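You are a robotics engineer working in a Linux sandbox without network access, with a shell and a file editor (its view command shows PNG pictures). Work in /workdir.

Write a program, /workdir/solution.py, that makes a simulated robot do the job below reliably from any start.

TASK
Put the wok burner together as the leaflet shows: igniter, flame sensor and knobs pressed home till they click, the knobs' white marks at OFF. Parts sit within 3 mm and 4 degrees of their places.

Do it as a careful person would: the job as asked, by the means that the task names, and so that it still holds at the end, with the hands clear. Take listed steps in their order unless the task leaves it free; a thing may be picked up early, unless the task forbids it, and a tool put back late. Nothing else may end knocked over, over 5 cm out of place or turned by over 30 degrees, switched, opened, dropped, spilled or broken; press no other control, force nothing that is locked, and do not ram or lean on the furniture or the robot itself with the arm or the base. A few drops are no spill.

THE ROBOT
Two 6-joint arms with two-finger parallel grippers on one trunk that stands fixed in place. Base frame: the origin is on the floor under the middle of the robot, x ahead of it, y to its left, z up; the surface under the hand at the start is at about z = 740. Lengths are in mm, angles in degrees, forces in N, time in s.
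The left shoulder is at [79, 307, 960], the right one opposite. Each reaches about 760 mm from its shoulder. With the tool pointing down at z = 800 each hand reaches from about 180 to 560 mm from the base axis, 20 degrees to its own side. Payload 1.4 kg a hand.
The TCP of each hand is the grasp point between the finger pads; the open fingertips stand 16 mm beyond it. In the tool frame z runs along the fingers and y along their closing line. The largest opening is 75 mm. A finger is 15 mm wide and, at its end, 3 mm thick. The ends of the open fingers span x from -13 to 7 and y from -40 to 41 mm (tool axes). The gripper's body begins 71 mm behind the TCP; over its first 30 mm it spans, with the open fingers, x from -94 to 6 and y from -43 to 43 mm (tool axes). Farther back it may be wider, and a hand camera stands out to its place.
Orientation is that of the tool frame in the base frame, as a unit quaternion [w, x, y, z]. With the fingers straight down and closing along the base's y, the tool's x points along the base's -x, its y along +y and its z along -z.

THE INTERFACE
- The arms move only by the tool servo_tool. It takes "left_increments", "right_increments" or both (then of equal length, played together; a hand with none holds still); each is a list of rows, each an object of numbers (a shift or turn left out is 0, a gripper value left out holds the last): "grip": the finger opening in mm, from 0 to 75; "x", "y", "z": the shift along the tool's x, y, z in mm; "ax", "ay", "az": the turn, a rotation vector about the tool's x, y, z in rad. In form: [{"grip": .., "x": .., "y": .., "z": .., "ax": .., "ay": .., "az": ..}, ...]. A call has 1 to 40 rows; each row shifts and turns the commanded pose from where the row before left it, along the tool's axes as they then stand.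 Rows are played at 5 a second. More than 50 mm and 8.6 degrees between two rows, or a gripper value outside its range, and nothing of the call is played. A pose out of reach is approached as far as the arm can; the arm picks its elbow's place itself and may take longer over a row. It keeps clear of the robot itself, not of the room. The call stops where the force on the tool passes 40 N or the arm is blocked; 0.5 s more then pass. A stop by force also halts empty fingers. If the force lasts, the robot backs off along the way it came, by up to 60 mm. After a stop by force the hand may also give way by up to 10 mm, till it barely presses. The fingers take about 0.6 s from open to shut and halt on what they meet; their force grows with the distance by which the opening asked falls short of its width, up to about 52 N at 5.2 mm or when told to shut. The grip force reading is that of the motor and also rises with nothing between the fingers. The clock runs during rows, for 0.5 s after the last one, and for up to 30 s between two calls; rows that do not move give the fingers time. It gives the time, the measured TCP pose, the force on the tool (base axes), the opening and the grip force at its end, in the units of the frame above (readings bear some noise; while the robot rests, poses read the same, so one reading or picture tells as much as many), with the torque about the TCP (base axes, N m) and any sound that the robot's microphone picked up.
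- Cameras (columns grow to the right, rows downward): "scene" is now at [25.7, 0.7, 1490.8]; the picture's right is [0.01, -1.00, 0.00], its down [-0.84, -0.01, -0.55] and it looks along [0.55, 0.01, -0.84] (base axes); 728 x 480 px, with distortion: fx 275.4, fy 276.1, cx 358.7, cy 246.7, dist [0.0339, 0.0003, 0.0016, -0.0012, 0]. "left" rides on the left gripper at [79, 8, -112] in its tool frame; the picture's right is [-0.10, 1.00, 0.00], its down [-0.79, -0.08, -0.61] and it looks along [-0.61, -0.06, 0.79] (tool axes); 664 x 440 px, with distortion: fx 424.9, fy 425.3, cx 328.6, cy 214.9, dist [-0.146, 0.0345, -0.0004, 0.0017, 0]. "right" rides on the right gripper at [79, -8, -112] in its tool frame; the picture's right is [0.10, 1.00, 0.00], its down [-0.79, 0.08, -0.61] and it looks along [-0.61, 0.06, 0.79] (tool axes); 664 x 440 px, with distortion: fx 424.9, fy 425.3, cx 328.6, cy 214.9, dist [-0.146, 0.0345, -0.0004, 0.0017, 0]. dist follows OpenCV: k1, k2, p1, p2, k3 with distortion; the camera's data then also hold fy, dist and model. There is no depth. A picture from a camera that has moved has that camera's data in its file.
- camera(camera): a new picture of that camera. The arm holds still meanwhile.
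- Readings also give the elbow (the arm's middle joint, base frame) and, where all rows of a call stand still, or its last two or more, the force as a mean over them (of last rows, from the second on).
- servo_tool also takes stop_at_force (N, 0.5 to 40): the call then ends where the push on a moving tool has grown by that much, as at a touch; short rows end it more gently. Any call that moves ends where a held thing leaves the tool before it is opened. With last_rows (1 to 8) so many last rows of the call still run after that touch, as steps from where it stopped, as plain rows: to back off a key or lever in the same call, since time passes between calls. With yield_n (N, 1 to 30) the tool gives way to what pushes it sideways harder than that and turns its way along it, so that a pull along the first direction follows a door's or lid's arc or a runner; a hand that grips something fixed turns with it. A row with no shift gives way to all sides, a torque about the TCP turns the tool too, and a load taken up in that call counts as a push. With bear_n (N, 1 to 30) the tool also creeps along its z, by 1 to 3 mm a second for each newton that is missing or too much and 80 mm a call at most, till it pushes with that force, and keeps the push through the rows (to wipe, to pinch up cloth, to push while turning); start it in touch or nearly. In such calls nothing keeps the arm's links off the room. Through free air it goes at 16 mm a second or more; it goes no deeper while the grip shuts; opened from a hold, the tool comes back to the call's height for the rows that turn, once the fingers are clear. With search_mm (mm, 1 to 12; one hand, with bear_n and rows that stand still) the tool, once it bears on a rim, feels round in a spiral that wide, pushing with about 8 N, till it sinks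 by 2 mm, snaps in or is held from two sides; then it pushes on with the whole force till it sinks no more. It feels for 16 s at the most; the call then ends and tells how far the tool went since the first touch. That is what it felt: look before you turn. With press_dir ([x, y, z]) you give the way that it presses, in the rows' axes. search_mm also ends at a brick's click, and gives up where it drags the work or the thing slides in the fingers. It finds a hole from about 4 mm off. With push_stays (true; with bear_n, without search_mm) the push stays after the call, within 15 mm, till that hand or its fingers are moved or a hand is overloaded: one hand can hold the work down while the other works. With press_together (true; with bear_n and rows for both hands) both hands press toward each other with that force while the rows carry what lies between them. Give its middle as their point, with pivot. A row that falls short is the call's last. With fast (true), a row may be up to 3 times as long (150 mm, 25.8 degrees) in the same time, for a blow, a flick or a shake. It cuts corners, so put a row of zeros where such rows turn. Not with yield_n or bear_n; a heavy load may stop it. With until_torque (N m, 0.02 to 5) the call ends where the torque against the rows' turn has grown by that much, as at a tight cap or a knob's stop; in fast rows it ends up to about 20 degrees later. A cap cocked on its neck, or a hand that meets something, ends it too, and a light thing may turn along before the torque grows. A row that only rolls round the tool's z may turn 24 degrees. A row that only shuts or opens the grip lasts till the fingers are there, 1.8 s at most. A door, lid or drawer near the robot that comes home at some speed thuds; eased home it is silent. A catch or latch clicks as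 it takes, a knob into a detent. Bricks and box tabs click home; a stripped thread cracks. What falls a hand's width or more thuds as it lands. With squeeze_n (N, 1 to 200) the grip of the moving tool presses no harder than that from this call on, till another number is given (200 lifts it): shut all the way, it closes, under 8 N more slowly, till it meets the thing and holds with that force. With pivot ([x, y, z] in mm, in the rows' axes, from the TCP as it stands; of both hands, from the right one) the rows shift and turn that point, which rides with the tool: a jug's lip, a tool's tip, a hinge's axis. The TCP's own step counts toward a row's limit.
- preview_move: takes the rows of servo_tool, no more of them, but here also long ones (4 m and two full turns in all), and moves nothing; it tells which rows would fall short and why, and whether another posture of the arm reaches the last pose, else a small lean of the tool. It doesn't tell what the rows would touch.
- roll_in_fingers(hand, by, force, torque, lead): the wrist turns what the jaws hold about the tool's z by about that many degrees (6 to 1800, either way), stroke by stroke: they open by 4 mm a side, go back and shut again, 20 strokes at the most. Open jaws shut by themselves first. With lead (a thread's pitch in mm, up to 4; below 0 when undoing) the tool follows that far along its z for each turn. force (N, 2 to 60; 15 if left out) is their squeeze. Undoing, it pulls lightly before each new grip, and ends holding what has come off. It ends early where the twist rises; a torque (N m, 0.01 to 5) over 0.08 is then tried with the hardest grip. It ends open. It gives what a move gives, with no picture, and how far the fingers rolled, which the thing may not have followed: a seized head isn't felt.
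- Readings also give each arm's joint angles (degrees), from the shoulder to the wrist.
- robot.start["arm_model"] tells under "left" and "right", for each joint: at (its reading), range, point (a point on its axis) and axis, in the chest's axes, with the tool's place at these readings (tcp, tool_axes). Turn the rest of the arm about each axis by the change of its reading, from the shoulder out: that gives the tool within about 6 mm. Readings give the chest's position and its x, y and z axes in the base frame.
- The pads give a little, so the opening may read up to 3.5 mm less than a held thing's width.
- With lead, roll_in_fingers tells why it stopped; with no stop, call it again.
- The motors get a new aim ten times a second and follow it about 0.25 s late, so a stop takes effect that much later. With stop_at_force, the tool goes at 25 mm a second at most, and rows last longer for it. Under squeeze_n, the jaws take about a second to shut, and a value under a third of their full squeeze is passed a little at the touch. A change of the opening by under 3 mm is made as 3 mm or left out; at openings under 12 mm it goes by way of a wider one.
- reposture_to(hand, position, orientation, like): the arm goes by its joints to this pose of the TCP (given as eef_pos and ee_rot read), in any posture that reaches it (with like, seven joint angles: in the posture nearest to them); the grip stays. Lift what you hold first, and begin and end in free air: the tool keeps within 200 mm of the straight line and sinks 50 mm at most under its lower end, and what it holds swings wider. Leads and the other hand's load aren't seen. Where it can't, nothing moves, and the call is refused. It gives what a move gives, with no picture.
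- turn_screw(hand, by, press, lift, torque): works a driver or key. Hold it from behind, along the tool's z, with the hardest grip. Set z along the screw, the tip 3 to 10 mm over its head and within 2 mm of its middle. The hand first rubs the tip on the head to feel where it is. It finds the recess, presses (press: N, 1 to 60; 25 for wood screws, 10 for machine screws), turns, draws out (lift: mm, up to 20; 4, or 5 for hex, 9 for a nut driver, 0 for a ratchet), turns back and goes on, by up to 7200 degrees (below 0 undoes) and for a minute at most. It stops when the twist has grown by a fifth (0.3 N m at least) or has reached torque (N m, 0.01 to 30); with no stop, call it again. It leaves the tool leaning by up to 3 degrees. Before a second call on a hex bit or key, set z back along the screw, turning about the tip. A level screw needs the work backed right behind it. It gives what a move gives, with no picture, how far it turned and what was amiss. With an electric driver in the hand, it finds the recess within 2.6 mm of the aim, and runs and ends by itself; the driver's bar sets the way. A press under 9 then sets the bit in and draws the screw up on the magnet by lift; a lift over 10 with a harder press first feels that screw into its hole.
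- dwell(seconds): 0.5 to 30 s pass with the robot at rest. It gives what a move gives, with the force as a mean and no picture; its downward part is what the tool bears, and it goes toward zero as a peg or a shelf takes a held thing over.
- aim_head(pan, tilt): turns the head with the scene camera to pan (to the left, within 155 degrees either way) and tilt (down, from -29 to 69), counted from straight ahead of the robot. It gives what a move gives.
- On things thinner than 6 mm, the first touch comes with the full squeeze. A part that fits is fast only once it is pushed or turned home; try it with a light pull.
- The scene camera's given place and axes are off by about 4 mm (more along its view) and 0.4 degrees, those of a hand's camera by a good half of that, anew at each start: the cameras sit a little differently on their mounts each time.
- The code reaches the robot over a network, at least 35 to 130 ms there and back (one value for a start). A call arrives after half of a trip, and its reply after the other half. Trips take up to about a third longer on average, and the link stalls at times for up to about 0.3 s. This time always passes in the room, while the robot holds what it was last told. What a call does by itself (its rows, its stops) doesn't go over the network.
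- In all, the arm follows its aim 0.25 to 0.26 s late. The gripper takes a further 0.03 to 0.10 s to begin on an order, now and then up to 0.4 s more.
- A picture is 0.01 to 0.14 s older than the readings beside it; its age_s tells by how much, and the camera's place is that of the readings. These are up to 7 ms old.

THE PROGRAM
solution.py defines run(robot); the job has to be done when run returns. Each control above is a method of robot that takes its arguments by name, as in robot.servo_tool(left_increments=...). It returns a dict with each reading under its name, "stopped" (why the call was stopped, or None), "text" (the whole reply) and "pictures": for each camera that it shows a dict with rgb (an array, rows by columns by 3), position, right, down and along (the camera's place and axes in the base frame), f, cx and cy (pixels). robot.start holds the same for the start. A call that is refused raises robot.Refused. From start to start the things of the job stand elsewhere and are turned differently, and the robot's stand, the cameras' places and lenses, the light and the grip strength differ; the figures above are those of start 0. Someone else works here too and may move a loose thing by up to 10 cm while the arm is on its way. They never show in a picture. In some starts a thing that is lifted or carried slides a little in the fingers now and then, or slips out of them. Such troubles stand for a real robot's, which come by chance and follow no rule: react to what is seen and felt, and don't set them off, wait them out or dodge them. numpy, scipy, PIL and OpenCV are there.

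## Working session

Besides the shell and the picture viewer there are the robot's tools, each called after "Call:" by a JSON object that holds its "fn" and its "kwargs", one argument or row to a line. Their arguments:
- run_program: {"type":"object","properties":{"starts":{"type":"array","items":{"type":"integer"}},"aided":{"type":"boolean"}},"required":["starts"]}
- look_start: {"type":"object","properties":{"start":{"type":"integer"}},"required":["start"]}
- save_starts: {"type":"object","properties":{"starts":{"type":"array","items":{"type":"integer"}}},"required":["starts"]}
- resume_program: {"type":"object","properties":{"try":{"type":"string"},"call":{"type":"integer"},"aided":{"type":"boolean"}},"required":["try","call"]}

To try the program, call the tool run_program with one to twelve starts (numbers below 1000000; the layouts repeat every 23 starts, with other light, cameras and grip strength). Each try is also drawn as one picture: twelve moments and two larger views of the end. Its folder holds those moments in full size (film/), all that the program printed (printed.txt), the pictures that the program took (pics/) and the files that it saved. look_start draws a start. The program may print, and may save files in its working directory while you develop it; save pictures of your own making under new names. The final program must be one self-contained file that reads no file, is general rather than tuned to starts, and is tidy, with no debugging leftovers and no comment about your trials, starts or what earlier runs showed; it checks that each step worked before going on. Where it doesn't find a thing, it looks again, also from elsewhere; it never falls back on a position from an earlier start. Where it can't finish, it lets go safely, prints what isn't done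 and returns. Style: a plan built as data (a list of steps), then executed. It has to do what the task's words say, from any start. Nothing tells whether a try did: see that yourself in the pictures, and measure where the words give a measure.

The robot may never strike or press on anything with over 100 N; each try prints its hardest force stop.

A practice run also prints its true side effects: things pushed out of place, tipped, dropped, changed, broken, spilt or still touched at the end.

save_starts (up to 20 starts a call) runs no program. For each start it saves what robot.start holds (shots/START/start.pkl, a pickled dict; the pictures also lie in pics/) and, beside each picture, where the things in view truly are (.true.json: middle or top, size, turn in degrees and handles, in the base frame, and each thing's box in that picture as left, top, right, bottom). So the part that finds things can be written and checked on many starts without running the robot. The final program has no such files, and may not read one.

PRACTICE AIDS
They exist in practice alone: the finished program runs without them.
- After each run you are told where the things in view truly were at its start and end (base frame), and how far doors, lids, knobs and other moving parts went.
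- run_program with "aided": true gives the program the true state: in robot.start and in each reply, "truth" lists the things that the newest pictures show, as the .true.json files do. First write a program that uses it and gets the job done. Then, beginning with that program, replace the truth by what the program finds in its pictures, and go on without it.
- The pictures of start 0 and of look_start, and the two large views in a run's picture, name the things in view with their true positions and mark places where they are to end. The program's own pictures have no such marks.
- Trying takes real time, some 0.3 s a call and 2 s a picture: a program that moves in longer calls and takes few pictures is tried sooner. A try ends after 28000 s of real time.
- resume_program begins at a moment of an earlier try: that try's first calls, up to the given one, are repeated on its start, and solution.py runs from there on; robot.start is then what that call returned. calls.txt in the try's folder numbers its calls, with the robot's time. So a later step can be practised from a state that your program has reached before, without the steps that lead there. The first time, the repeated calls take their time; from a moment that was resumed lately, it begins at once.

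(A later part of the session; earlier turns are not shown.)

Call:
{"fn": "run_program", "kwargs": {
  "starts": [85,86,87,88,90,93,96,100],
  "aided": true
}}

```text
start 85: the program ran to its end; ended at 1109 s after 646 calls; force stops 0; side effects: none; picture: runs/031_start85/film.png
truly, at the start (base frame, mm): wok burner base middle [615.0, 52.0, 783.0], turned -82.0 degrees; burner body middle [582.0, 299.0, 762.0], turned -89.0 degrees; outer crown middle [422.0, 296.0, 752.0], turned -89.0 degrees; outer cap ring middle [500.0, 421.0, 750.0], turned -89.0 degrees; inner crown middle [610.0, 434.0, 758.0], turned -89.0 degrees; inner cap middle [385.0, 431.0, 751.0], turned -89.0 degrees; pan support middle [460.0, -198.0, 777.0], turned -90.0 degrees; pan support middle [460.0, -318.0, 777.0], turned -90.0 degrees; pan support middle [535.0, -198.0, 777.0], turned -90.0 degrees; pan support middle [535.0, -318.0, 777.0], turned -90.0 degrees; igniter pin middle [390.0, -195.0, 765.0], turned -90.0 degrees; flame sensor middle [390.0, -295.0, 765.0], turned -90.0 degrees; gas knob middle [605.0, -195.0, 759.0], turned -90.0 degrees; gas knob middle [694.0, -294.0, 755.0], turned 31.0 degrees; burner parts tray middle [496.0, 353.0, 745.0], turned -89.0 degrees; burner parts tray middle [495.0, -255.0, 750.0], turned -90.0 degrees
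truly, at the end (base frame, mm): wok burner base middle [614.0, 48.0, 783.0], turned -83.0 degrees; burner body middle [643.0, 51.0, 828.0], turned -110.0 degrees; outer crown middle [643.0, 50.0, 834.0], turned -124.0 degrees; outer cap ring middle [643.0, 50.0, 842.0], turned -143.0 degrees; inner crown middle [643.0, 51.0, 840.0], turned -155.0 degrees; inner cap middle [642.0, 51.0, 854.0], turned -156.0 degrees; pan support middle [709.0, 1.0, 843.0], turned -38.0 degrees; pan support middle [593.0, -13.0, 843.0], turned -128.0 degrees; pan support middle [579.0, 103.0, 843.0], turned 141.0 degrees; pan support middle [694.0, 117.0, 843.0], turned 51.0 degrees; igniter pin middle [635.0, 123.0, 831.0], turned -83.0 degrees; flame sensor middle [653.0, -20.0, 831.0], turned -51.0 degrees; gas knob middle [498.0, 89.0, 829.0], turned -83.0 degrees; gas knob middle [512.0, -20.0, 829.0], turned -84.0 degrees; burner parts tray middle [496.0, 353.0, 745.0], turned -89.0 degrees; burner parts tray middle [495.0, -255.0, 750.0], turned -90.0 degrees
645 The burner is put together.

start 86: the program ran to its end; ended at 2898 s after 1035 calls; force stops 0; side effects: none; picture: runs/031_start86/film.png
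truly, at the start (base frame, mm): wok burner base middle [652.0, 117.0, 783.0], turned -91.0 degrees; burner body middle [580.0, 350.0, 762.0], turned -90.0 degrees; outer crown middle [420.0, 350.0, 752.0], turned -90.0 degrees; outer cap ring middle [500.0, 473.0, 750.0], turned -90.0 degrees; inner crown middle [610.0, 485.0, 758.0], turned -90.0 degrees; inner cap middle [385.0, 485.0, 751.0], turned -90.0 degrees; pan support middle [460.0, -148.0, 777.0], turned -90.0 degrees; pan support middle [460.0, -268.0, 777.0], turned -90.0 degrees; pan support middle [535.0, -148.0, 777.0], turned -90.0 degrees; pan support middle [535.0, -268.0, 777.0], turned -90.0 degrees; igniter pin middle [390.0, -145.0, 765.0], turned -90.0 degrees; flame sensor middle [390.0, -245.0, 765.0], turned -90.0 degrees; gas knob middle [724.0, -234.0, 755.0], turned -102.0 degrees; gas knob middle [627.0, -312.0, 759.0], turned 126.0 degrees; burner parts tray middle [495.0, 405.0, 745.0], turned -90.0 degrees; burner parts tray middle [495.0, -205.0, 750.0], turned -90.0 degrees
truly, at the end (base frame, mm): wok burner base middle [647.0, 122.0, 783.0], turned -90.0 degrees; burner body middle [676.0, 122.0, 828.0], turned -124.0 degrees; outer crown middle [676.0, 121.0, 834.0], turned -108.0 degrees; outer cap ring middle [675.0, 121.0, 842.0], turned -117.0 degrees; inner crown middle [676.0, 121.0, 840.0], turned -136.0 degrees; inner cap middle [675.0, 121.0, 854.0], turned -166.0 degrees; pan support middle [735.0, 180.0, 843.0], turned 45.0 degrees; pan support middle [619.0, 180.0, 843.0], turned 134.0 degrees; pan support middle [735.0, 63.0, 843.0], turned -45.0 degrees; pan support middle [618.0, 63.0, 843.0], turned -135.0 degrees; igniter pin middle [678.0, 194.0,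 831.0], turned -90.0 degrees; flame sensor middle [677.0, 50.0, 831.0], turned -46.0 degrees; gas knob middle [537.0, 178.0, 829.0], turned -91.0 degrees; gas knob middle [626.0, -312.0, 759.0], turned 126.0 degrees; burner parts tray middle [495.0, -205.0, 750.0], turned -90.0 degrees; burner parts tray middle [495.0, 405.0, 745.0], turned -90.0 degrees
80 Trying to fit the igniter: it is not where it was.
203 Trying to fit the outer crown: a move was stopped in row 6 (left hand): the held thing left the tool; the comm
639 Trying to fit the knob: the knob is nowhere to be seen.
708 Trying to fit the knob: the knob is nowhere to be seen.
777 Trying to fit the knob: the knob is nowhere to be seen.
846 Trying to fit the knob: the knob is nowhere to be seen.
915 Trying to fit the knob: the knob is nowhere to be seen.
984 Trying to fit the knob: the knob is nowhere to be seen.
1034 Not done: fit the knob

start 87: the program ran to its end; ended at 2859 s after 1035 calls; force stops 0; side effects: none; picture: runs/031_start87/film.png
truly, at the start (base frame, mm): wok burner base middle [597.0, 97.0, 783.0], turned -92.0 degrees; burner body middle [597.0, 352.0, 762.0], turned -86.0 degrees; outer crown middle [437.0, 341.0, 752.0], turned -86.0 degrees; outer cap ring middle [509.0, 469.0, 750.0], turned -86.0 degrees; inner crown middle [618.0, 488.0, 758.0], turned -86.0 degrees; inner cap middle [393.0, 473.0, 751.0], turned -86.0 degrees; pan support middle [454.0, -143.0, 777.0], turned -88.0 degrees; pan support middle [458.0, -263.0, 777.0], turned -88.0 degrees; pan support middle [529.0, -141.0, 777.0], turned -88.0 degrees; igniter pin middle [384.0, -143.0, 765.0], turned -88.0 degrees; flame sensor middle [387.0, -243.0, 765.0], turned -88.0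 degrees; gas knob middle [729.0, -122.0, 755.0], turned 44.0 degrees; burner parts tray middle [508.0, 401.0, 745.0], turned -86.0 degrees; burner parts tray middle [491.0, -199.0, 750.0], turned -88.0 degrees
truly, at the end (base frame, mm): wok burner base middle [595.0, 97.0, 783.0], turned -92.0 degrees; burner body middle [625.0, 96.0, 828.0], turned -116.0 degrees; outer crown middle [626.0, 96.0, 834.0], turned -115.0 degrees; outer cap ring middle [626.0, 96.0, 842.0], turned -144.0 degrees; inner crown middle [624.0, 97.0, 840.0], turned -144.0 degrees; inner cap middle [624.0, 97.0, 854.0], turned -146.0 degrees; pan support middle [685.0, 154.0, 843.0], turned 42.0 degrees; pan support middle [682.0, 36.0, 843.0], turned -46.0 degrees; pan support middle [568.0, 156.0, 843.0], turned 133.0 degrees; pan support middle [565.0, 40.0, 843.0], turned -136.0 degrees; igniter pin middle [627.0, 169.0, 831.0], turned -74.0 degrees; gas knob middle [484.0, 45.0, 829.0], turned -91.0 degrees; gas knob middle [487.0, 155.0, 829.0], turned -91.0 degrees; burner parts tray middle [489.0, -199.0, 750.0], turned -88.0 degrees; burner parts tray middle [508.0, 401.0, 745.0], turned -86.0 degrees
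235 Trying to fit the inner crown: a move was stopped in row 9 (left hand): the held thing left the tool; the comm
271 Trying to fit the inner cap: no hand can take it.
507 Trying to fit the pan support: a move was stopped in row 5 (left hand): the held thing left the tool; the comm
1034 The burner is put together.

start 88: the program ran to its end; ended at 1609 s after 945 calls; force stops 0; side effects: none; picture: runs/031_start88/film.png
truly, at the start (base frame, mm): wok burner base middle [637.0, 97.0, 783.0], turned -82.0 degrees; burner body middle [575.0, 350.0, 762.0], turned -91.0 degrees; outer crown middle [415.0, 353.0, 752.0], turned -91.0 degrees; outer cap ring middle [497.0, 475.0, 750.0], turned -91.0 degrees; inner crown middle [607.0, 485.0, 758.0], turned -91.0 degrees; inner cap middle [383.0, 488.0, 751.0], turned -91.0 degrees; pan support middle [460.0, -148.0, 777.0], turned -90.0 degrees; pan support middle [460.0, -268.0, 777.0], turned -90.0 degrees; pan support middle [535.0, -148.0, 777.0], turned -90.0 degrees; pan support middle [535.0, -268.0, 777.0], turned -90.0 degrees; igniter pin middle [390.0, -145.0, 765.0], turned -90.0 degrees; flame sensor middle [390.0, -245.0, 765.0], turned -90.0 degrees; gas knob middle [697.0, -158.0, 755.0], turned -21.0 degrees; gas knob middle [619.0, -193.0, 759.0], turned 106.0 degrees; burner parts tray middle [491.0, 407.0, 745.0], turned -91.0 degrees; burner parts tray middle [495.0, -205.0, 750.0], turned -90.0 degrees
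truly, at the end (base frame, mm): wok burner base middle [635.0, 109.0, 783.0], turned -81.0 degrees; burner body middle [664.0, 113.0, 828.0], turned -113.0 degrees; outer crown middle [664.0, 113.0, 834.0], turned -112.0 degrees; outer cap ring middle [663.0, 113.0, 842.0], turned -145.0 degrees; inner crown middle [663.0, 113.0, 840.0], turned -155.0 degrees; inner cap middle [662.0, 113.0, 854.0], turned -144.0 degrees; pan support middle [598.0, 162.0, 843.0], turned 143.0 degrees; pan support middle [731.0, 64.0, 843.0], turned -36.0 degrees; pan support middle [615.0, 46.0, 843.0], turned -126.0 degrees; pan support middle [713.0, 180.0, 843.0], turned 52.0 degrees; igniter pin middle [654.0, 184.0, 831.0], turned -68.0 degrees; flame sensor middle [676.0, 42.0, 831.0], turned -38.0 degrees; gas knob middle [535.0, 38.0, 829.0], turned -83.0 degrees; gas knob middle [518.0, 146.0, 829.0], turned -81.0 degrees; burner parts tray middle [495.0, -205.0, 750.0], turned -90.0 degrees; burner parts tray middle [491.0, 407.0, 745.0], turned -91.0 degrees
263 Trying to fit the inner crown: a move was stopped in row 5 (left hand): the held thing left the tool; the comm
595 Trying to fit the pan support: it does not go in.
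681 Trying to fit the pan support: a move was stopped in row 6 (left hand): the held thing left the tool; the comm
944 The burner is put together.

start 90: the program ran to its end; ended at 1228 s after 708 calls; force stops 0; side effects: none; picture: runs/031_start90/film.png
truly, at the start (base frame, mm): wok burner base middle [649.0, 108.0, 783.0], turned -86.0 degrees; burner body middle [580.0, 358.0, 762.0], turned -89.0 degrees; outer crown middle [420.0, 356.0, 752.0], turned -89.0 degrees; outer cap ring middle [498.0, 480.0, 750.0], turned -89.0 degrees; inner crown middle [608.0, 493.0, 758.0], turned -89.0 degrees; inner cap middle [383.0, 490.0, 751.0], turned -89.0 degrees; pan support middle [452.0, -149.0, 777.0], turned -92.0 degrees; pan support middle [447.0, -269.0, 777.0], turned -92.0 degrees; pan support middle [527.0, -152.0, 777.0], turned -92.0 degrees; pan support middle [522.0, -272.0, 777.0], turned -92.0 degrees; igniter pin middle [382.0, -144.0, 765.0], turned -92.0 degrees; flame sensor middle [378.0, -244.0, 765.0], turned -92.0 degrees; gas knob middle [694.0, -167.0, 755.0], turned -69.0 degrees; gas knob middle [614.0, -249.0, 759.0], turned -124.0 degrees; burner parts tray middle [485.0, -208.0, 750.0], turned -92.0 degrees; burner parts tray middle [494.0, 412.0, 745.0], turned -89.0 degrees
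truly, at the end (base frame, mm): wok burner base middle [644.0, 112.0, 783.0], turned -86.0 degrees; burner body middle [673.0, 115.0, 828.0], turned -121.0 degrees; outer crown middle [673.0, 115.0, 834.0], turned -131.0 degrees; outer cap ring middle [673.0, 115.0, 842.0], turned -144.0 degrees; inner crown middle [673.0, 115.0, 840.0], turned -101.0 degrees; inner cap middle [672.0, 115.0, 854.0], turned -176.0 degrees; pan support middle [728.0, 177.0, 843.0], turned 48.0 degrees; pan support middle [611.0, 168.0, 843.0], turned 139.0 degrees; pan support middle [736.0, 60.0, 843.0], turned -39.0 degrees; pan support middle [620.0, 52.0, 843.0], turned -130.0 degrees; igniter pin middle [669.0, 186.0, 831.0], turned -89.0 degrees; flame sensor middle [679.0, 43.0, 831.0], turned -45.0 degrees; gas knob middle [531.0, 159.0, 829.0], turned -86.0 degrees; gas knob middle [539.0, 49.0, 829.0], turned -86.0 degrees; burner parts tray middle [484.0, -208.0, 750.0], turned -92.0 degrees; burner parts tray middle [494.0, 412.0, 745.0], turned -89.0 degrees
271 Trying to fit the inner cap: it is not where it was.
707 The burner is put together.

start 93: the program ran to its end; ended at 1068 s after 609 calls; force stops 1, the hardest at 40 N; side effects: none; picture: runs/031_start93/film.png
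truly, at the start (base frame, mm): wok burner base middle [605.0, -4.0, 783.0], turned -93.0 degrees; burner body middle [535.0, 261.0, 762.0], turned -90.0 degrees; outer crown middle [375.0, 260.0, 752.0], turned -90.0 degrees; outer cap ring middle [454.0, 383.0, 750.0], turned -90.0 degrees; inner crown middle [564.0, 396.0, 758.0], turned -90.0 degrees; inner cap middle [339.0, 395.0, 751.0], turned -90.0 degrees; pan support middle [410.0, -248.0, 777.0], turned -90.0 degrees; pan support middle [410.0, -368.0, 777.0], turned -90.0 degrees; pan support middle [485.0, -248.0, 777.0], turned -90.0 degrees; pan support middle [485.0, -368.0, 777.0], turned -90.0 degrees; igniter pin middle [340.0, -245.0, 765.0], turned -90.0 degrees; flame sensor middle [340.0, -345.0, 765.0], turned -90.0 degrees; gas knob middle [561.0, -288.0, 759.0], turned -119.0 degrees; gas knob middle [648.0, -298.0, 755.0], turned -134.0 degrees; burner parts tray middle [449.0, 315.0, 745.0], turned -90.0 degrees; burner parts tray middle [445.0, -305.0, 750.0], turned -90.0 degrees
truly, at the end (base frame, mm): wok burner base middle [603.0, -4.0, 783.0], turned -93.0 degrees; burner body middle [633.0, -6.0, 828.0], turned -45.0 degrees; outer crown middle [632.0, -5.0, 834.0], turned -135.0 degrees; outer cap ring middle [631.0, -5.0, 842.0], turned -152.0 degrees; inner crown middle [632.0, -6.0, 840.0], turned -165.0 degrees; inner cap middle [631.0, -6.0, 854.0], turned -150.0 degrees; pan support middle [577.0, 56.0, 843.0], turned 132.0 degrees; pan support middle [694.0, 51.0, 843.0], turned 42.0 degrees; pan support middle [572.0, -60.0, 843.0], turned -136.0 degrees; pan support middle [688.0, -67.0, 843.0], turned -47.0 degrees; igniter pin middle [637.0, 67.0, 831.0],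 turned -78.0 degrees; flame sensor middle [630.0, -77.0, 831.0], turned -47.0 degrees; gas knob middle [496.0, 57.0, 829.0], turned -93.0 degrees; gas knob middle [491.0, -53.0, 829.0], turned -92.0 degrees; burner parts tray middle [449.0, 315.0, 745.0], turned -90.0 degrees; burner parts tray middle [445.0, -305.0, 750.0], turned -90.0 degrees
550 Trying to put the base back: a move was stopped in row 5 (left hand): the force on the tool passed its limit a
608 The burner is put together.

start 96: the program ran to its end; ended at 1102 s after 603 calls; force stops 0; side effects: none; picture: runs/031_start96/film.png
truly, at the start (base frame, mm): wok burner base middle [625.0, 51.0, 783.0], turned 177.0 degrees; burner body middle [580.0, 300.0, 762.0], turned -90.0 degrees; outer crown middle [420.0, 300.0, 752.0], turned -90.0 degrees; outer cap ring middle [500.0, 423.0, 750.0], turned -90.0 degrees; inner crown middle [610.0, 435.0, 758.0], turned -90.0 degrees; inner cap middle [385.0, 435.0, 751.0], turned -90.0 degrees; pan support middle [460.0, -198.0, 777.0], turned -90.0 degrees; pan support middle [460.0, -318.0, 777.0], turned -90.0 degrees; pan support middle [535.0, -198.0, 777.0], turned -90.0 degrees; pan support middle [535.0, -318.0, 777.0], turned -90.0 degrees; igniter pin middle [390.0, -195.0, 765.0], turned -90.0 degrees; flame sensor middle [390.0, -295.0, 765.0], turned -90.0 degrees; gas knob middle [622.0, -210.0, 759.0], turned 42.0 degrees; gas knob middle [731.0, -224.0, 755.0], turned 60.0 degrees; burner parts tray middle [495.0, -255.0, 750.0], turned -90.0 degrees; burner parts tray middle [495.0, 355.0, 745.0], turned -90.0 degrees
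truly, at the end (base frame, mm): wok burner base middle [622.0, 59.0, 783.0], turned 179.0 degrees; burner body middle [621.0, 30.0, 828.0], turned -122.0 degrees; outer crown middle [621.0, 29.0, 834.0], turned -136.0 degrees; outer cap ring middle [620.0, 30.0, 842.0], turned -133.0 degrees; inner crown middle [620.0, 29.0, 840.0], turned -149.0 degrees; inner cap middle [619.0, 30.0, 854.0], turned -151.0 degrees; pan support middle [564.0, 89.0, 843.0], turned 134.0 degrees; pan support middle [678.0, -31.0, 843.0], turned -46.0 degrees; pan support middle [561.0, -28.0, 843.0], turned -136.0 degrees; pan support middle [681.0, 86.0, 843.0], turned 44.0 degrees; igniter pin middle [693.0, 27.0, 831.0], turned -77.0 degrees; flame sensor middle [549.0, 31.0, 831.0], turned -76.0 degrees; gas knob middle [680.0, 168.0, 829.0], turned 179.0 degrees; gas knob middle [570.0, 170.0, 829.0], turned 179.0 degrees; burner parts tray middle [495.0, -255.0, 750.0], turned -90.0 degrees; burner parts tray middle [495.0, 355.0, 745.0], turned -90.0 degrees
602 The burner is put together.

start 100: the program ran to its end; ended at 1318 s after 738 calls; force stops 0; side effects: none; picture: runs/031_start100/film.png
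truly, at the start (base frame, mm): wok burner base middle [603.0, 110.0, 783.0], turned -93.0 degrees; burner body middle [531.0, 350.0, 762.0], turned -95.0 degrees; outer crown middle [372.0, 364.0, 752.0], turned -95.0 degrees; outer cap ring middle [462.0, 480.0, 750.0], turned -95.0 degrees; inner crown middle [573.0, 482.0, 758.0], turned -95.0 degrees; inner cap middle [349.0, 502.0, 751.0], turned -95.0 degrees; pan support middle [410.0, -147.0, 777.0], turned -90.0 degrees; pan support middle [410.0, -267.0, 777.0], turned -90.0 degrees; pan support middle [485.0, -147.0, 777.0], turned -90.0 degrees; pan support middle [485.0, -267.0, 777.0], turned -90.0 degrees; igniter pin middle [340.0, -145.0, 765.0], turned -90.0 degrees; flame sensor middle [340.0, -245.0, 765.0], turned -90.0 degrees; gas knob middle [628.0, -178.0, 755.0], turned 103.0 degrees; gas knob middle [567.0, -294.0, 759.0], turned -142.0 degrees; burner parts tray middle [445.0, -205.0, 750.0], turned -90.0 degrees; burner parts tray middle [451.0, 412.0, 745.0], turned -95.0 degrees
truly, at the end (base frame, mm): wok burner base middle [601.0, 113.0, 783.0], turned -92.0 degrees; burner body middle [630.0, 111.0, 828.0], turned -38.0 degrees; outer crown middle [629.0, 111.0, 834.0], turned -144.0 degrees; outer cap ring middle [628.0, 111.0, 842.0], turned -176.0 degrees; inner crown middle [629.0, 112.0, 840.0], turned -173.0 degrees; inner cap middle [628.0, 112.0, 854.0], turned -173.0 degrees; pan support middle [691.0, 168.0, 843.0], turned 42.0 degrees; pan support middle [574.0, 172.0, 843.0], turned 132.0 degrees; pan support middle [687.0, 51.0, 843.0], turned -47.0 degrees; pan support middle [570.0, 55.0, 843.0], turned -137.0 degrees; igniter pin middle [633.0, 184.0, 831.0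], turned -93.0 degrees; flame sensor middle [628.0, 40.0, 831.0], turned -48.0 degrees; gas knob middle [493.0, 172.0, 829.0], turned -92.0 degrees; gas knob middle [489.0, 62.0, 829.0], turned -91.0 degrees; burner parts tray middle [444.0, -205.0, 750.0], turned -90.0 degrees; burner parts tray middle [451.0, 412.0, 745.0], turned -95.0 degrees
79 Trying to fit the igniter: it is not where it was.
398 Trying to fit the pan support: a move was stopped in row 9 (left hand): the held thing left the tool; the comm
583 Trying to fit the knob: it is not where it was.
737 The burner is put together.
```

```bash
cd /workdir; grep -E "found|!!" runs/031_start86/log.txt | grep -v "found \[\]" | cut -c1-260 | head -24; python ev.py 31 87 | cut -c1-330; grep -E "TAKE|!!|released|MADE|HAND|handed" runs/031_start87/log.txt | cut -c1-190 | sed -E 's/ +/ /g' | head -60
```

```text
  5   10    found [('tray', [496.0, 391.0, 740.0], 0.85)]
  8   19    found [('tray', [482.0, -192.0, 740.0], 0.96)]
 10   25    found [('base', [646.0, 109.0, 740.0], 0.75)]
 12   34    found [('igner', [381.0, -149.0, 744.0], 0.91), ('flaor', [379.0, -250.0, 744.0], 0.94), ('panrt', [449.0, -297.0, 744.0], 0.96)]
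 14   47    found [('panrt', [449.0, -177.0, 744.0], 0.98), ('panrt', [524.0, -179.0, 744.0], 0.97), ('panrt', [522.0, -300.0, 744.0], 0.92)]
 16   60    found [('knoob', [611.0, -324.0, 744.0], 0.84)]
 18   70    found [('knoob', [710.0, -253.0, 740.0], 0.97)]
 21   84    found [('outwn', [417.0, 345.0, 744.0], 0.98), ('innap', [385.0, 482.0, 744.0], 0.98)]
 23   94    found [('burdy', [580.0, 338.0, 744.0], 0.97), ('outng', [503.0, 464.0, 744.0], 0.95)]
 25  104    found [('innwn', [612.0, 474.0, 744.0], 0.96)]
 80  205 !! Trying to fit the igniter: it is not where it was.
 87  226    found [('igner', [377.0, -153.0, 744.0], 0.76)]
 89  234    found [('igner', [376.0, -153.0, 744.0], 0.93)]
203  415 !! Trying to fit the outer crown: a move was stopped in row 6 (left hand): the held thing left the tool; the commanded pose is now the measured one.
585 1117    found [('knoob', [610.0, -328.0, 744.0], 0.86)]
603 1189    found [('knoob', [608.0, -326.0, 744.0], 0.82)]
639 1341 !! Trying to fit the knob: the knob is nowhere to be seen.
654 1398    found [('knoob', [609.0, -328.0, 744.0], 0.86)]
672 1473    found [('knoob', [607.0, -326.0, 744.0], 0.83)]
708 1630 !! Trying to fit the knob: the knob is nowhere to be seen.
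723 1691    found [('knoob', [608.0, -328.0, 744.0], 0.85)]
741 1765    found [('knoob', [607.0, -326.0, 744.0], 0.82)]
777 1924 !! Trying to fit the knob: the knob is nowhere to be seen.
792 1988    found [('knoob', [608.0, -328.0, 744.0], 0.85)]
031_start87 1035
   234 heard thud
   234 stopped in row 9 (left hand): the held thing left the tool; th from [608 483 788] to [616 486 943] inner crown [609.0, 485.0, 773.0] ->[([610.0, 483.0, 758.0], -86.0, 0), ([602.0, 479.0, 774.0], -87.0, 2), ([464.0, 102.0, 908.0], -142.0, 2)]
   506 stopped in row 5 (left hand): the held thing left the tool; th from [401  39 887] to [403  38 963] pan support [405.0, 43.0, 859.0] ->[([427.0, 10.0, 843.0], 44.0, 90), ([413.0, -1.0, 824.0], 26.0, 105)]
   short [528]
 70 192 TAKE igner [ 394. -137. 744.] left w 12 lean 20 last [-72. 30. 70.] cost 8
104 250 released [0.9 1.5 0.8] tilt 2.1 yaw 104.3 TRUE [467 171 831] y-73 t0
104 250 TAKE flaor [ 399. -238. 744.] right w 12 lean 20 last [72. 30. 70.] cost 8
139 304 released [-1.2 1.1 0.3] tilt 0.9 yaw 119.6 TRUE [465 27 831] y-57 t0
139 304 TAKE burdy [600. 361. 744.] left w 22 lean 20 last [ 0. 30. 70.] cost 7
168 351 released [ 0.6 1.6 -1.1] tilt 1.0 yaw 59.9 TRUE [467 99 828] y-116 t0
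168 351 TAKE outwn [440. 347. 744.] left w 14 lean 10 last [ 0. 0. 16.] cost 5
194 388 released [ 0.9 1. -0.2] tilt 0.5 yaw 60.0 TRUE [468 98 834] y-115 t0
194 388 TAKE outng [509. 477. 744.] left w 21 lean 5 last [ 0. 0. 10.] cost 5
221 428 released [-0.6 0.7 -0.2] tilt 0.3 yaw 29.5 TRUE [468 99 842] y-143 t0
221 428 TAKE innwn [617. 499. 744.] left w 38 lean 35 last [ 0. 0. 16.] cost 9
235 451 released [-392.2 147.2 87.7] tilt 0.5 yaw 89.7 TRUE [610 483 758] y-86 t0
235 451 !! Trying to fit the inner crown: a move was stopped in row 9 (left hand): the held thing left the tool; the commanded pose is now the measured one.
242 467 MADE OUT inner crown [608. 500. 762.] 0.97 [607.1 493.1 757.8] tilt 1.1 yaw -3.5 [([610.0, 483.0, 758.0], -86.0, 0)]
242 467 TAKE innwn [607. 493. 744.] left w 38 lean 30 last [ 0. 0. 16.] cost 9
271 525 released [-0.8 -0.5 0.5] tilt 1.2 yaw 30.0 TRUE [468 99 842] y-143 t0
271 525 !! Trying to fit the inner cap: no hand can take it.
296 588 TAKE innap [393. 479. 744.] left w 42 lean 10 last [ 0. 0. 21.] cost 5
327 631 released [-0.1 -1. 0.3] tilt 0.7 yaw 30.1 TRUE [466 99 854] y-146 t0
327 631 TAKE panrt [ 465. -159. 744.] left w 12 lean 40 last [-74. 104. 70.] cost 16
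376 716 released [ 1.4 -0.2 -1. ] tilt 1.1 yaw -0.5 TRUE [525 157 843] y43 t0
376 716 TAKE panrt [ 471. -278. 744.] right w 12 lean 20 stop [108. 30. 70.] cost 17
417 783 released [-0.2 -0.8 -2.1] tilt 2.7 yaw 0.5 TRUE [446 -21 843] y29 t0
417 783 TAKE panrt [473. -3. 808.] left w 12 lean 35 last [ 74. 104. 70.] cost 9
450 840 released [ 0.2 -0.3 -0.5] tilt 2.0 yaw -0.5 TRUE [524 40 843] y-46 t0
450 840 TAKE panrt [ 540. -156. 744.] right w 12 lean 15 stop [ 74. -44. 70.] cost 15
485 900 released [-0.1 0.4 -1.3] tilt 1.6 yaw 0.4 TRUE [407 42 843] y-135 t0
485 900 TAKE panrt [399. 30. 809.] left w 12 lean 15 last [-74. -44. 70.] cost 7
507 935 released [-104.6 104.8 92.8] tilt 0.3 yaw 89.8 TRUE [466 99 854] y-146 t0
507 935 !! Trying to fit the pan support: a move was stopped in row 5 (left hand): the held thing left the tool; the commanded pose is now the measured one.
514 955 MADE OUT pan support [425. 57. 855.] 0.54 [401.2 14.9 850.2] tilt 131.0 yaw -96.5 []
522 1008 MADE OUT pan support [408. -1. 831.] 0.63 [421.2 4.1 823.9] tilt 104.3 yaw 27.3 [([413.0, -1.0, 824.0], 26.0, 105)]
531 1059 MADE OUT pan support [320. 262. 788.] 0.43 [287.3 259. 765.2] tilt 36.8 yaw 96.9 []
542 1123 MADE OUT pan support [346. -47. 812.] 0.55 [401.7 -13.5 847.7] tilt 110.4 yaw 45.3 []
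550 1167 MADE OUT pan support [376. -8. 850.] 0.64 [421.2 4.1 824. ] tilt 104.7 yaw 27.5 [([413.0, -1.0, 824.0], 26.0, 105)]
556 1203 MADE OUT pan support [335. -59. 768.] 0.37 [286.7 -95. 746. ] tilt 23.1 yaw 95.1 []
565 1254 MADE OUT pan support [406. 168. 831.] 0.39 [385.6 198.1 862.9] tilt 134.8 yaw -37.4 []
571 1287 MADE OUT pan support [395. 121. 868.] 0.28 [380.2 70. 883. ] tilt 97.9 yaw -6.7 []
584 1355 MADE OUT pan support [477. -26. 851.] 0.68 [420.5 4.2 824.6] tilt 105.1 yaw 27.3 []
593 1402 MADE OUT pan support [458. 206. 852.] 0.35 [474. 196.1 856. ] tilt 113.2 yaw -97.5 [([467.0, 171.0, 831.0], -73.0, 0)]
599 1438 MADE OUT pan support [432. 165. 859.] 0.37 [481.2 199.4 854. ] tilt 31.6 yaw 1.8 [([467.0, 171.0, 831.0], -73.0, 0)]
613 1520 MADE OUT pan support [386. 203. 840.] 0.32 [373.3 241. 809.7] tilt 60.1 yaw 19.5 []
619 1558 MADE OUT pan support [479. 244. 821.] 0.34 [444.9 199.9 854.7] tilt 36.3 yaw 2.5 []
628 1610 MADE OUT pan support [520. -3. 851.] 0.32 [534.3 -40.4 784.3] tilt 23.0 yaw -179.4 [([524.0, 40.0, 843.0], -46.0, 0)]
639 1676 MADE OUT pan support [493. 189. 841.] 0.40 [456.7 184.9 861.5] tilt 99.4 yaw -79.7 [([525.0, 157.0, 843.0], 43.0, 0), ([467.0, 171.0, 831.0], -73.0, 0)]
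645 1713 MADE OUT pan support [519. 220. 813.] 0.30 [478.1 179.9 860.5] tilt 110.6 yaw 61.7 []
654 1769 MADE OUT pan support [ 635. -445. 788.] 0.35 [ 686.7 -443.5 772.4] tilt 156.8 yaw -179.4 []
660 1803 MADE OUT pan support [ 580. -452. 772.] 0.38 [ 619.8 -469.1 768.2] tilt 163.6 yaw 2.0 []
666 1836 MADE OUT pan support [ 746. -449. 773.] 0.34 [ 760.5 -462.5 777.5] tilt 85.0 yaw 59.6 []
674 1883 MADE OUT pan support [689. -98. 763.] 0.31 [ 682.3 -103.5 770.9] tilt 140.5 yaw -88.2 [([729.0, -122.0, 755.0], 44.0, 0)]
687 1965 MADE OUT pan support [350. 225. 828.] 0.37 [306.7 216.7 821.6] tilt 87.8 yaw 179.1 []
696 2022 MADE OUT pan support [ 566. -543. 779.] 0.42 [ 579. -503. 762.9] tilt 65.1 yaw -125.8 []
707 2092 MADE OUT pan support [568. 280. 788.] 0.35 [550.4 256.9 783.6] tilt 143.1 yaw -176.2 []
719 2162 MADE OUT pan support [440. 541. 779.] 0.17 [455. 548.1 784.1] tilt 172.8 yaw -175.6 []
731 2231 MADE OUT pan support [492. 545. 780.] 0.35 [527.8 576.2 759.8] tilt 112.5 yaw -177.8 []
737 2266 MADE OUT pan support [382. 537. 765.] 0.16 [389.1 542.9 782.2] tilt 173.9 yaw -175.5 []
737 2266 TAKE panrt [427. 43. 832.] right w 30 lean 105 stop [106. -93. 171.] cost 4
748 2315 HANDOVER to left lean 15 at [349.9 -0. 911.7] tilt 50.9 yaw 170.5 cost 15
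766 2352 released [ 5.3 -1.5 -10.5] tilt 3.1 yaw 2.0 TRUE [362 9 924] y169 t54
768 2358 handed: opening 11.8 vs plan [ 1.1 -1.6 0.7] tilt 0.5 yaw 0.3
```

View /workdir/runs/031_start87/film.png

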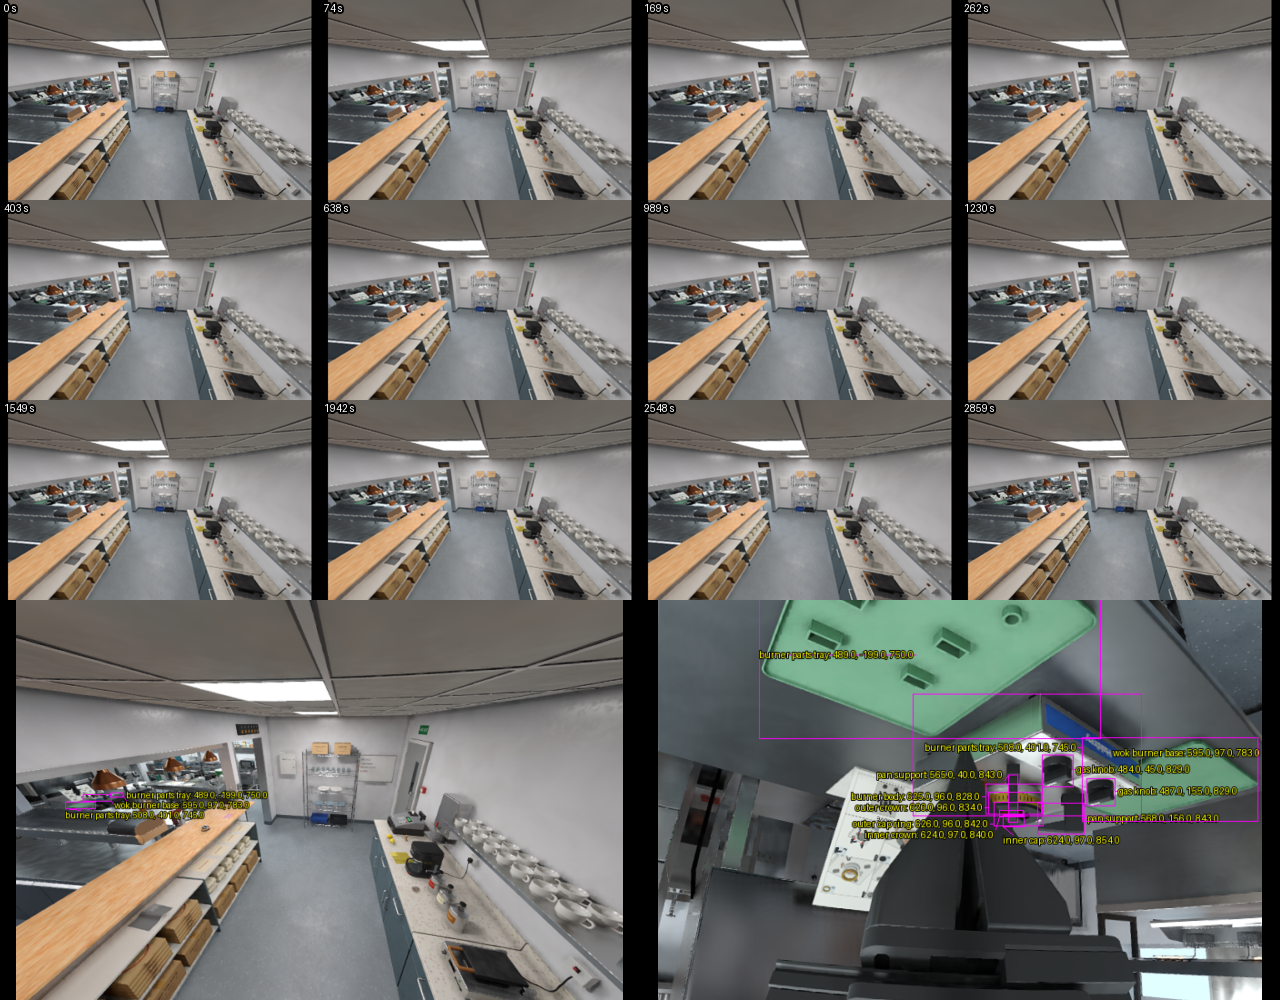

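```bash
cd /workdir && wc -l src/*.py
```

```text
   85 src/a_math.py
  179 src/b_solids.py
  134 src/c_models.py
  138 src/d_picture.py
  116 src/e_belief.py
  149 src/f_arm.py
  135 src/g_motion.py
  121 src/h_fallen.py
  266 src/h_scene.py
  171 src/i_planner.py
  280 src/j_hands.py
  115 src/k_job.py
   14 src/zz_rec.py
 1903 total
```

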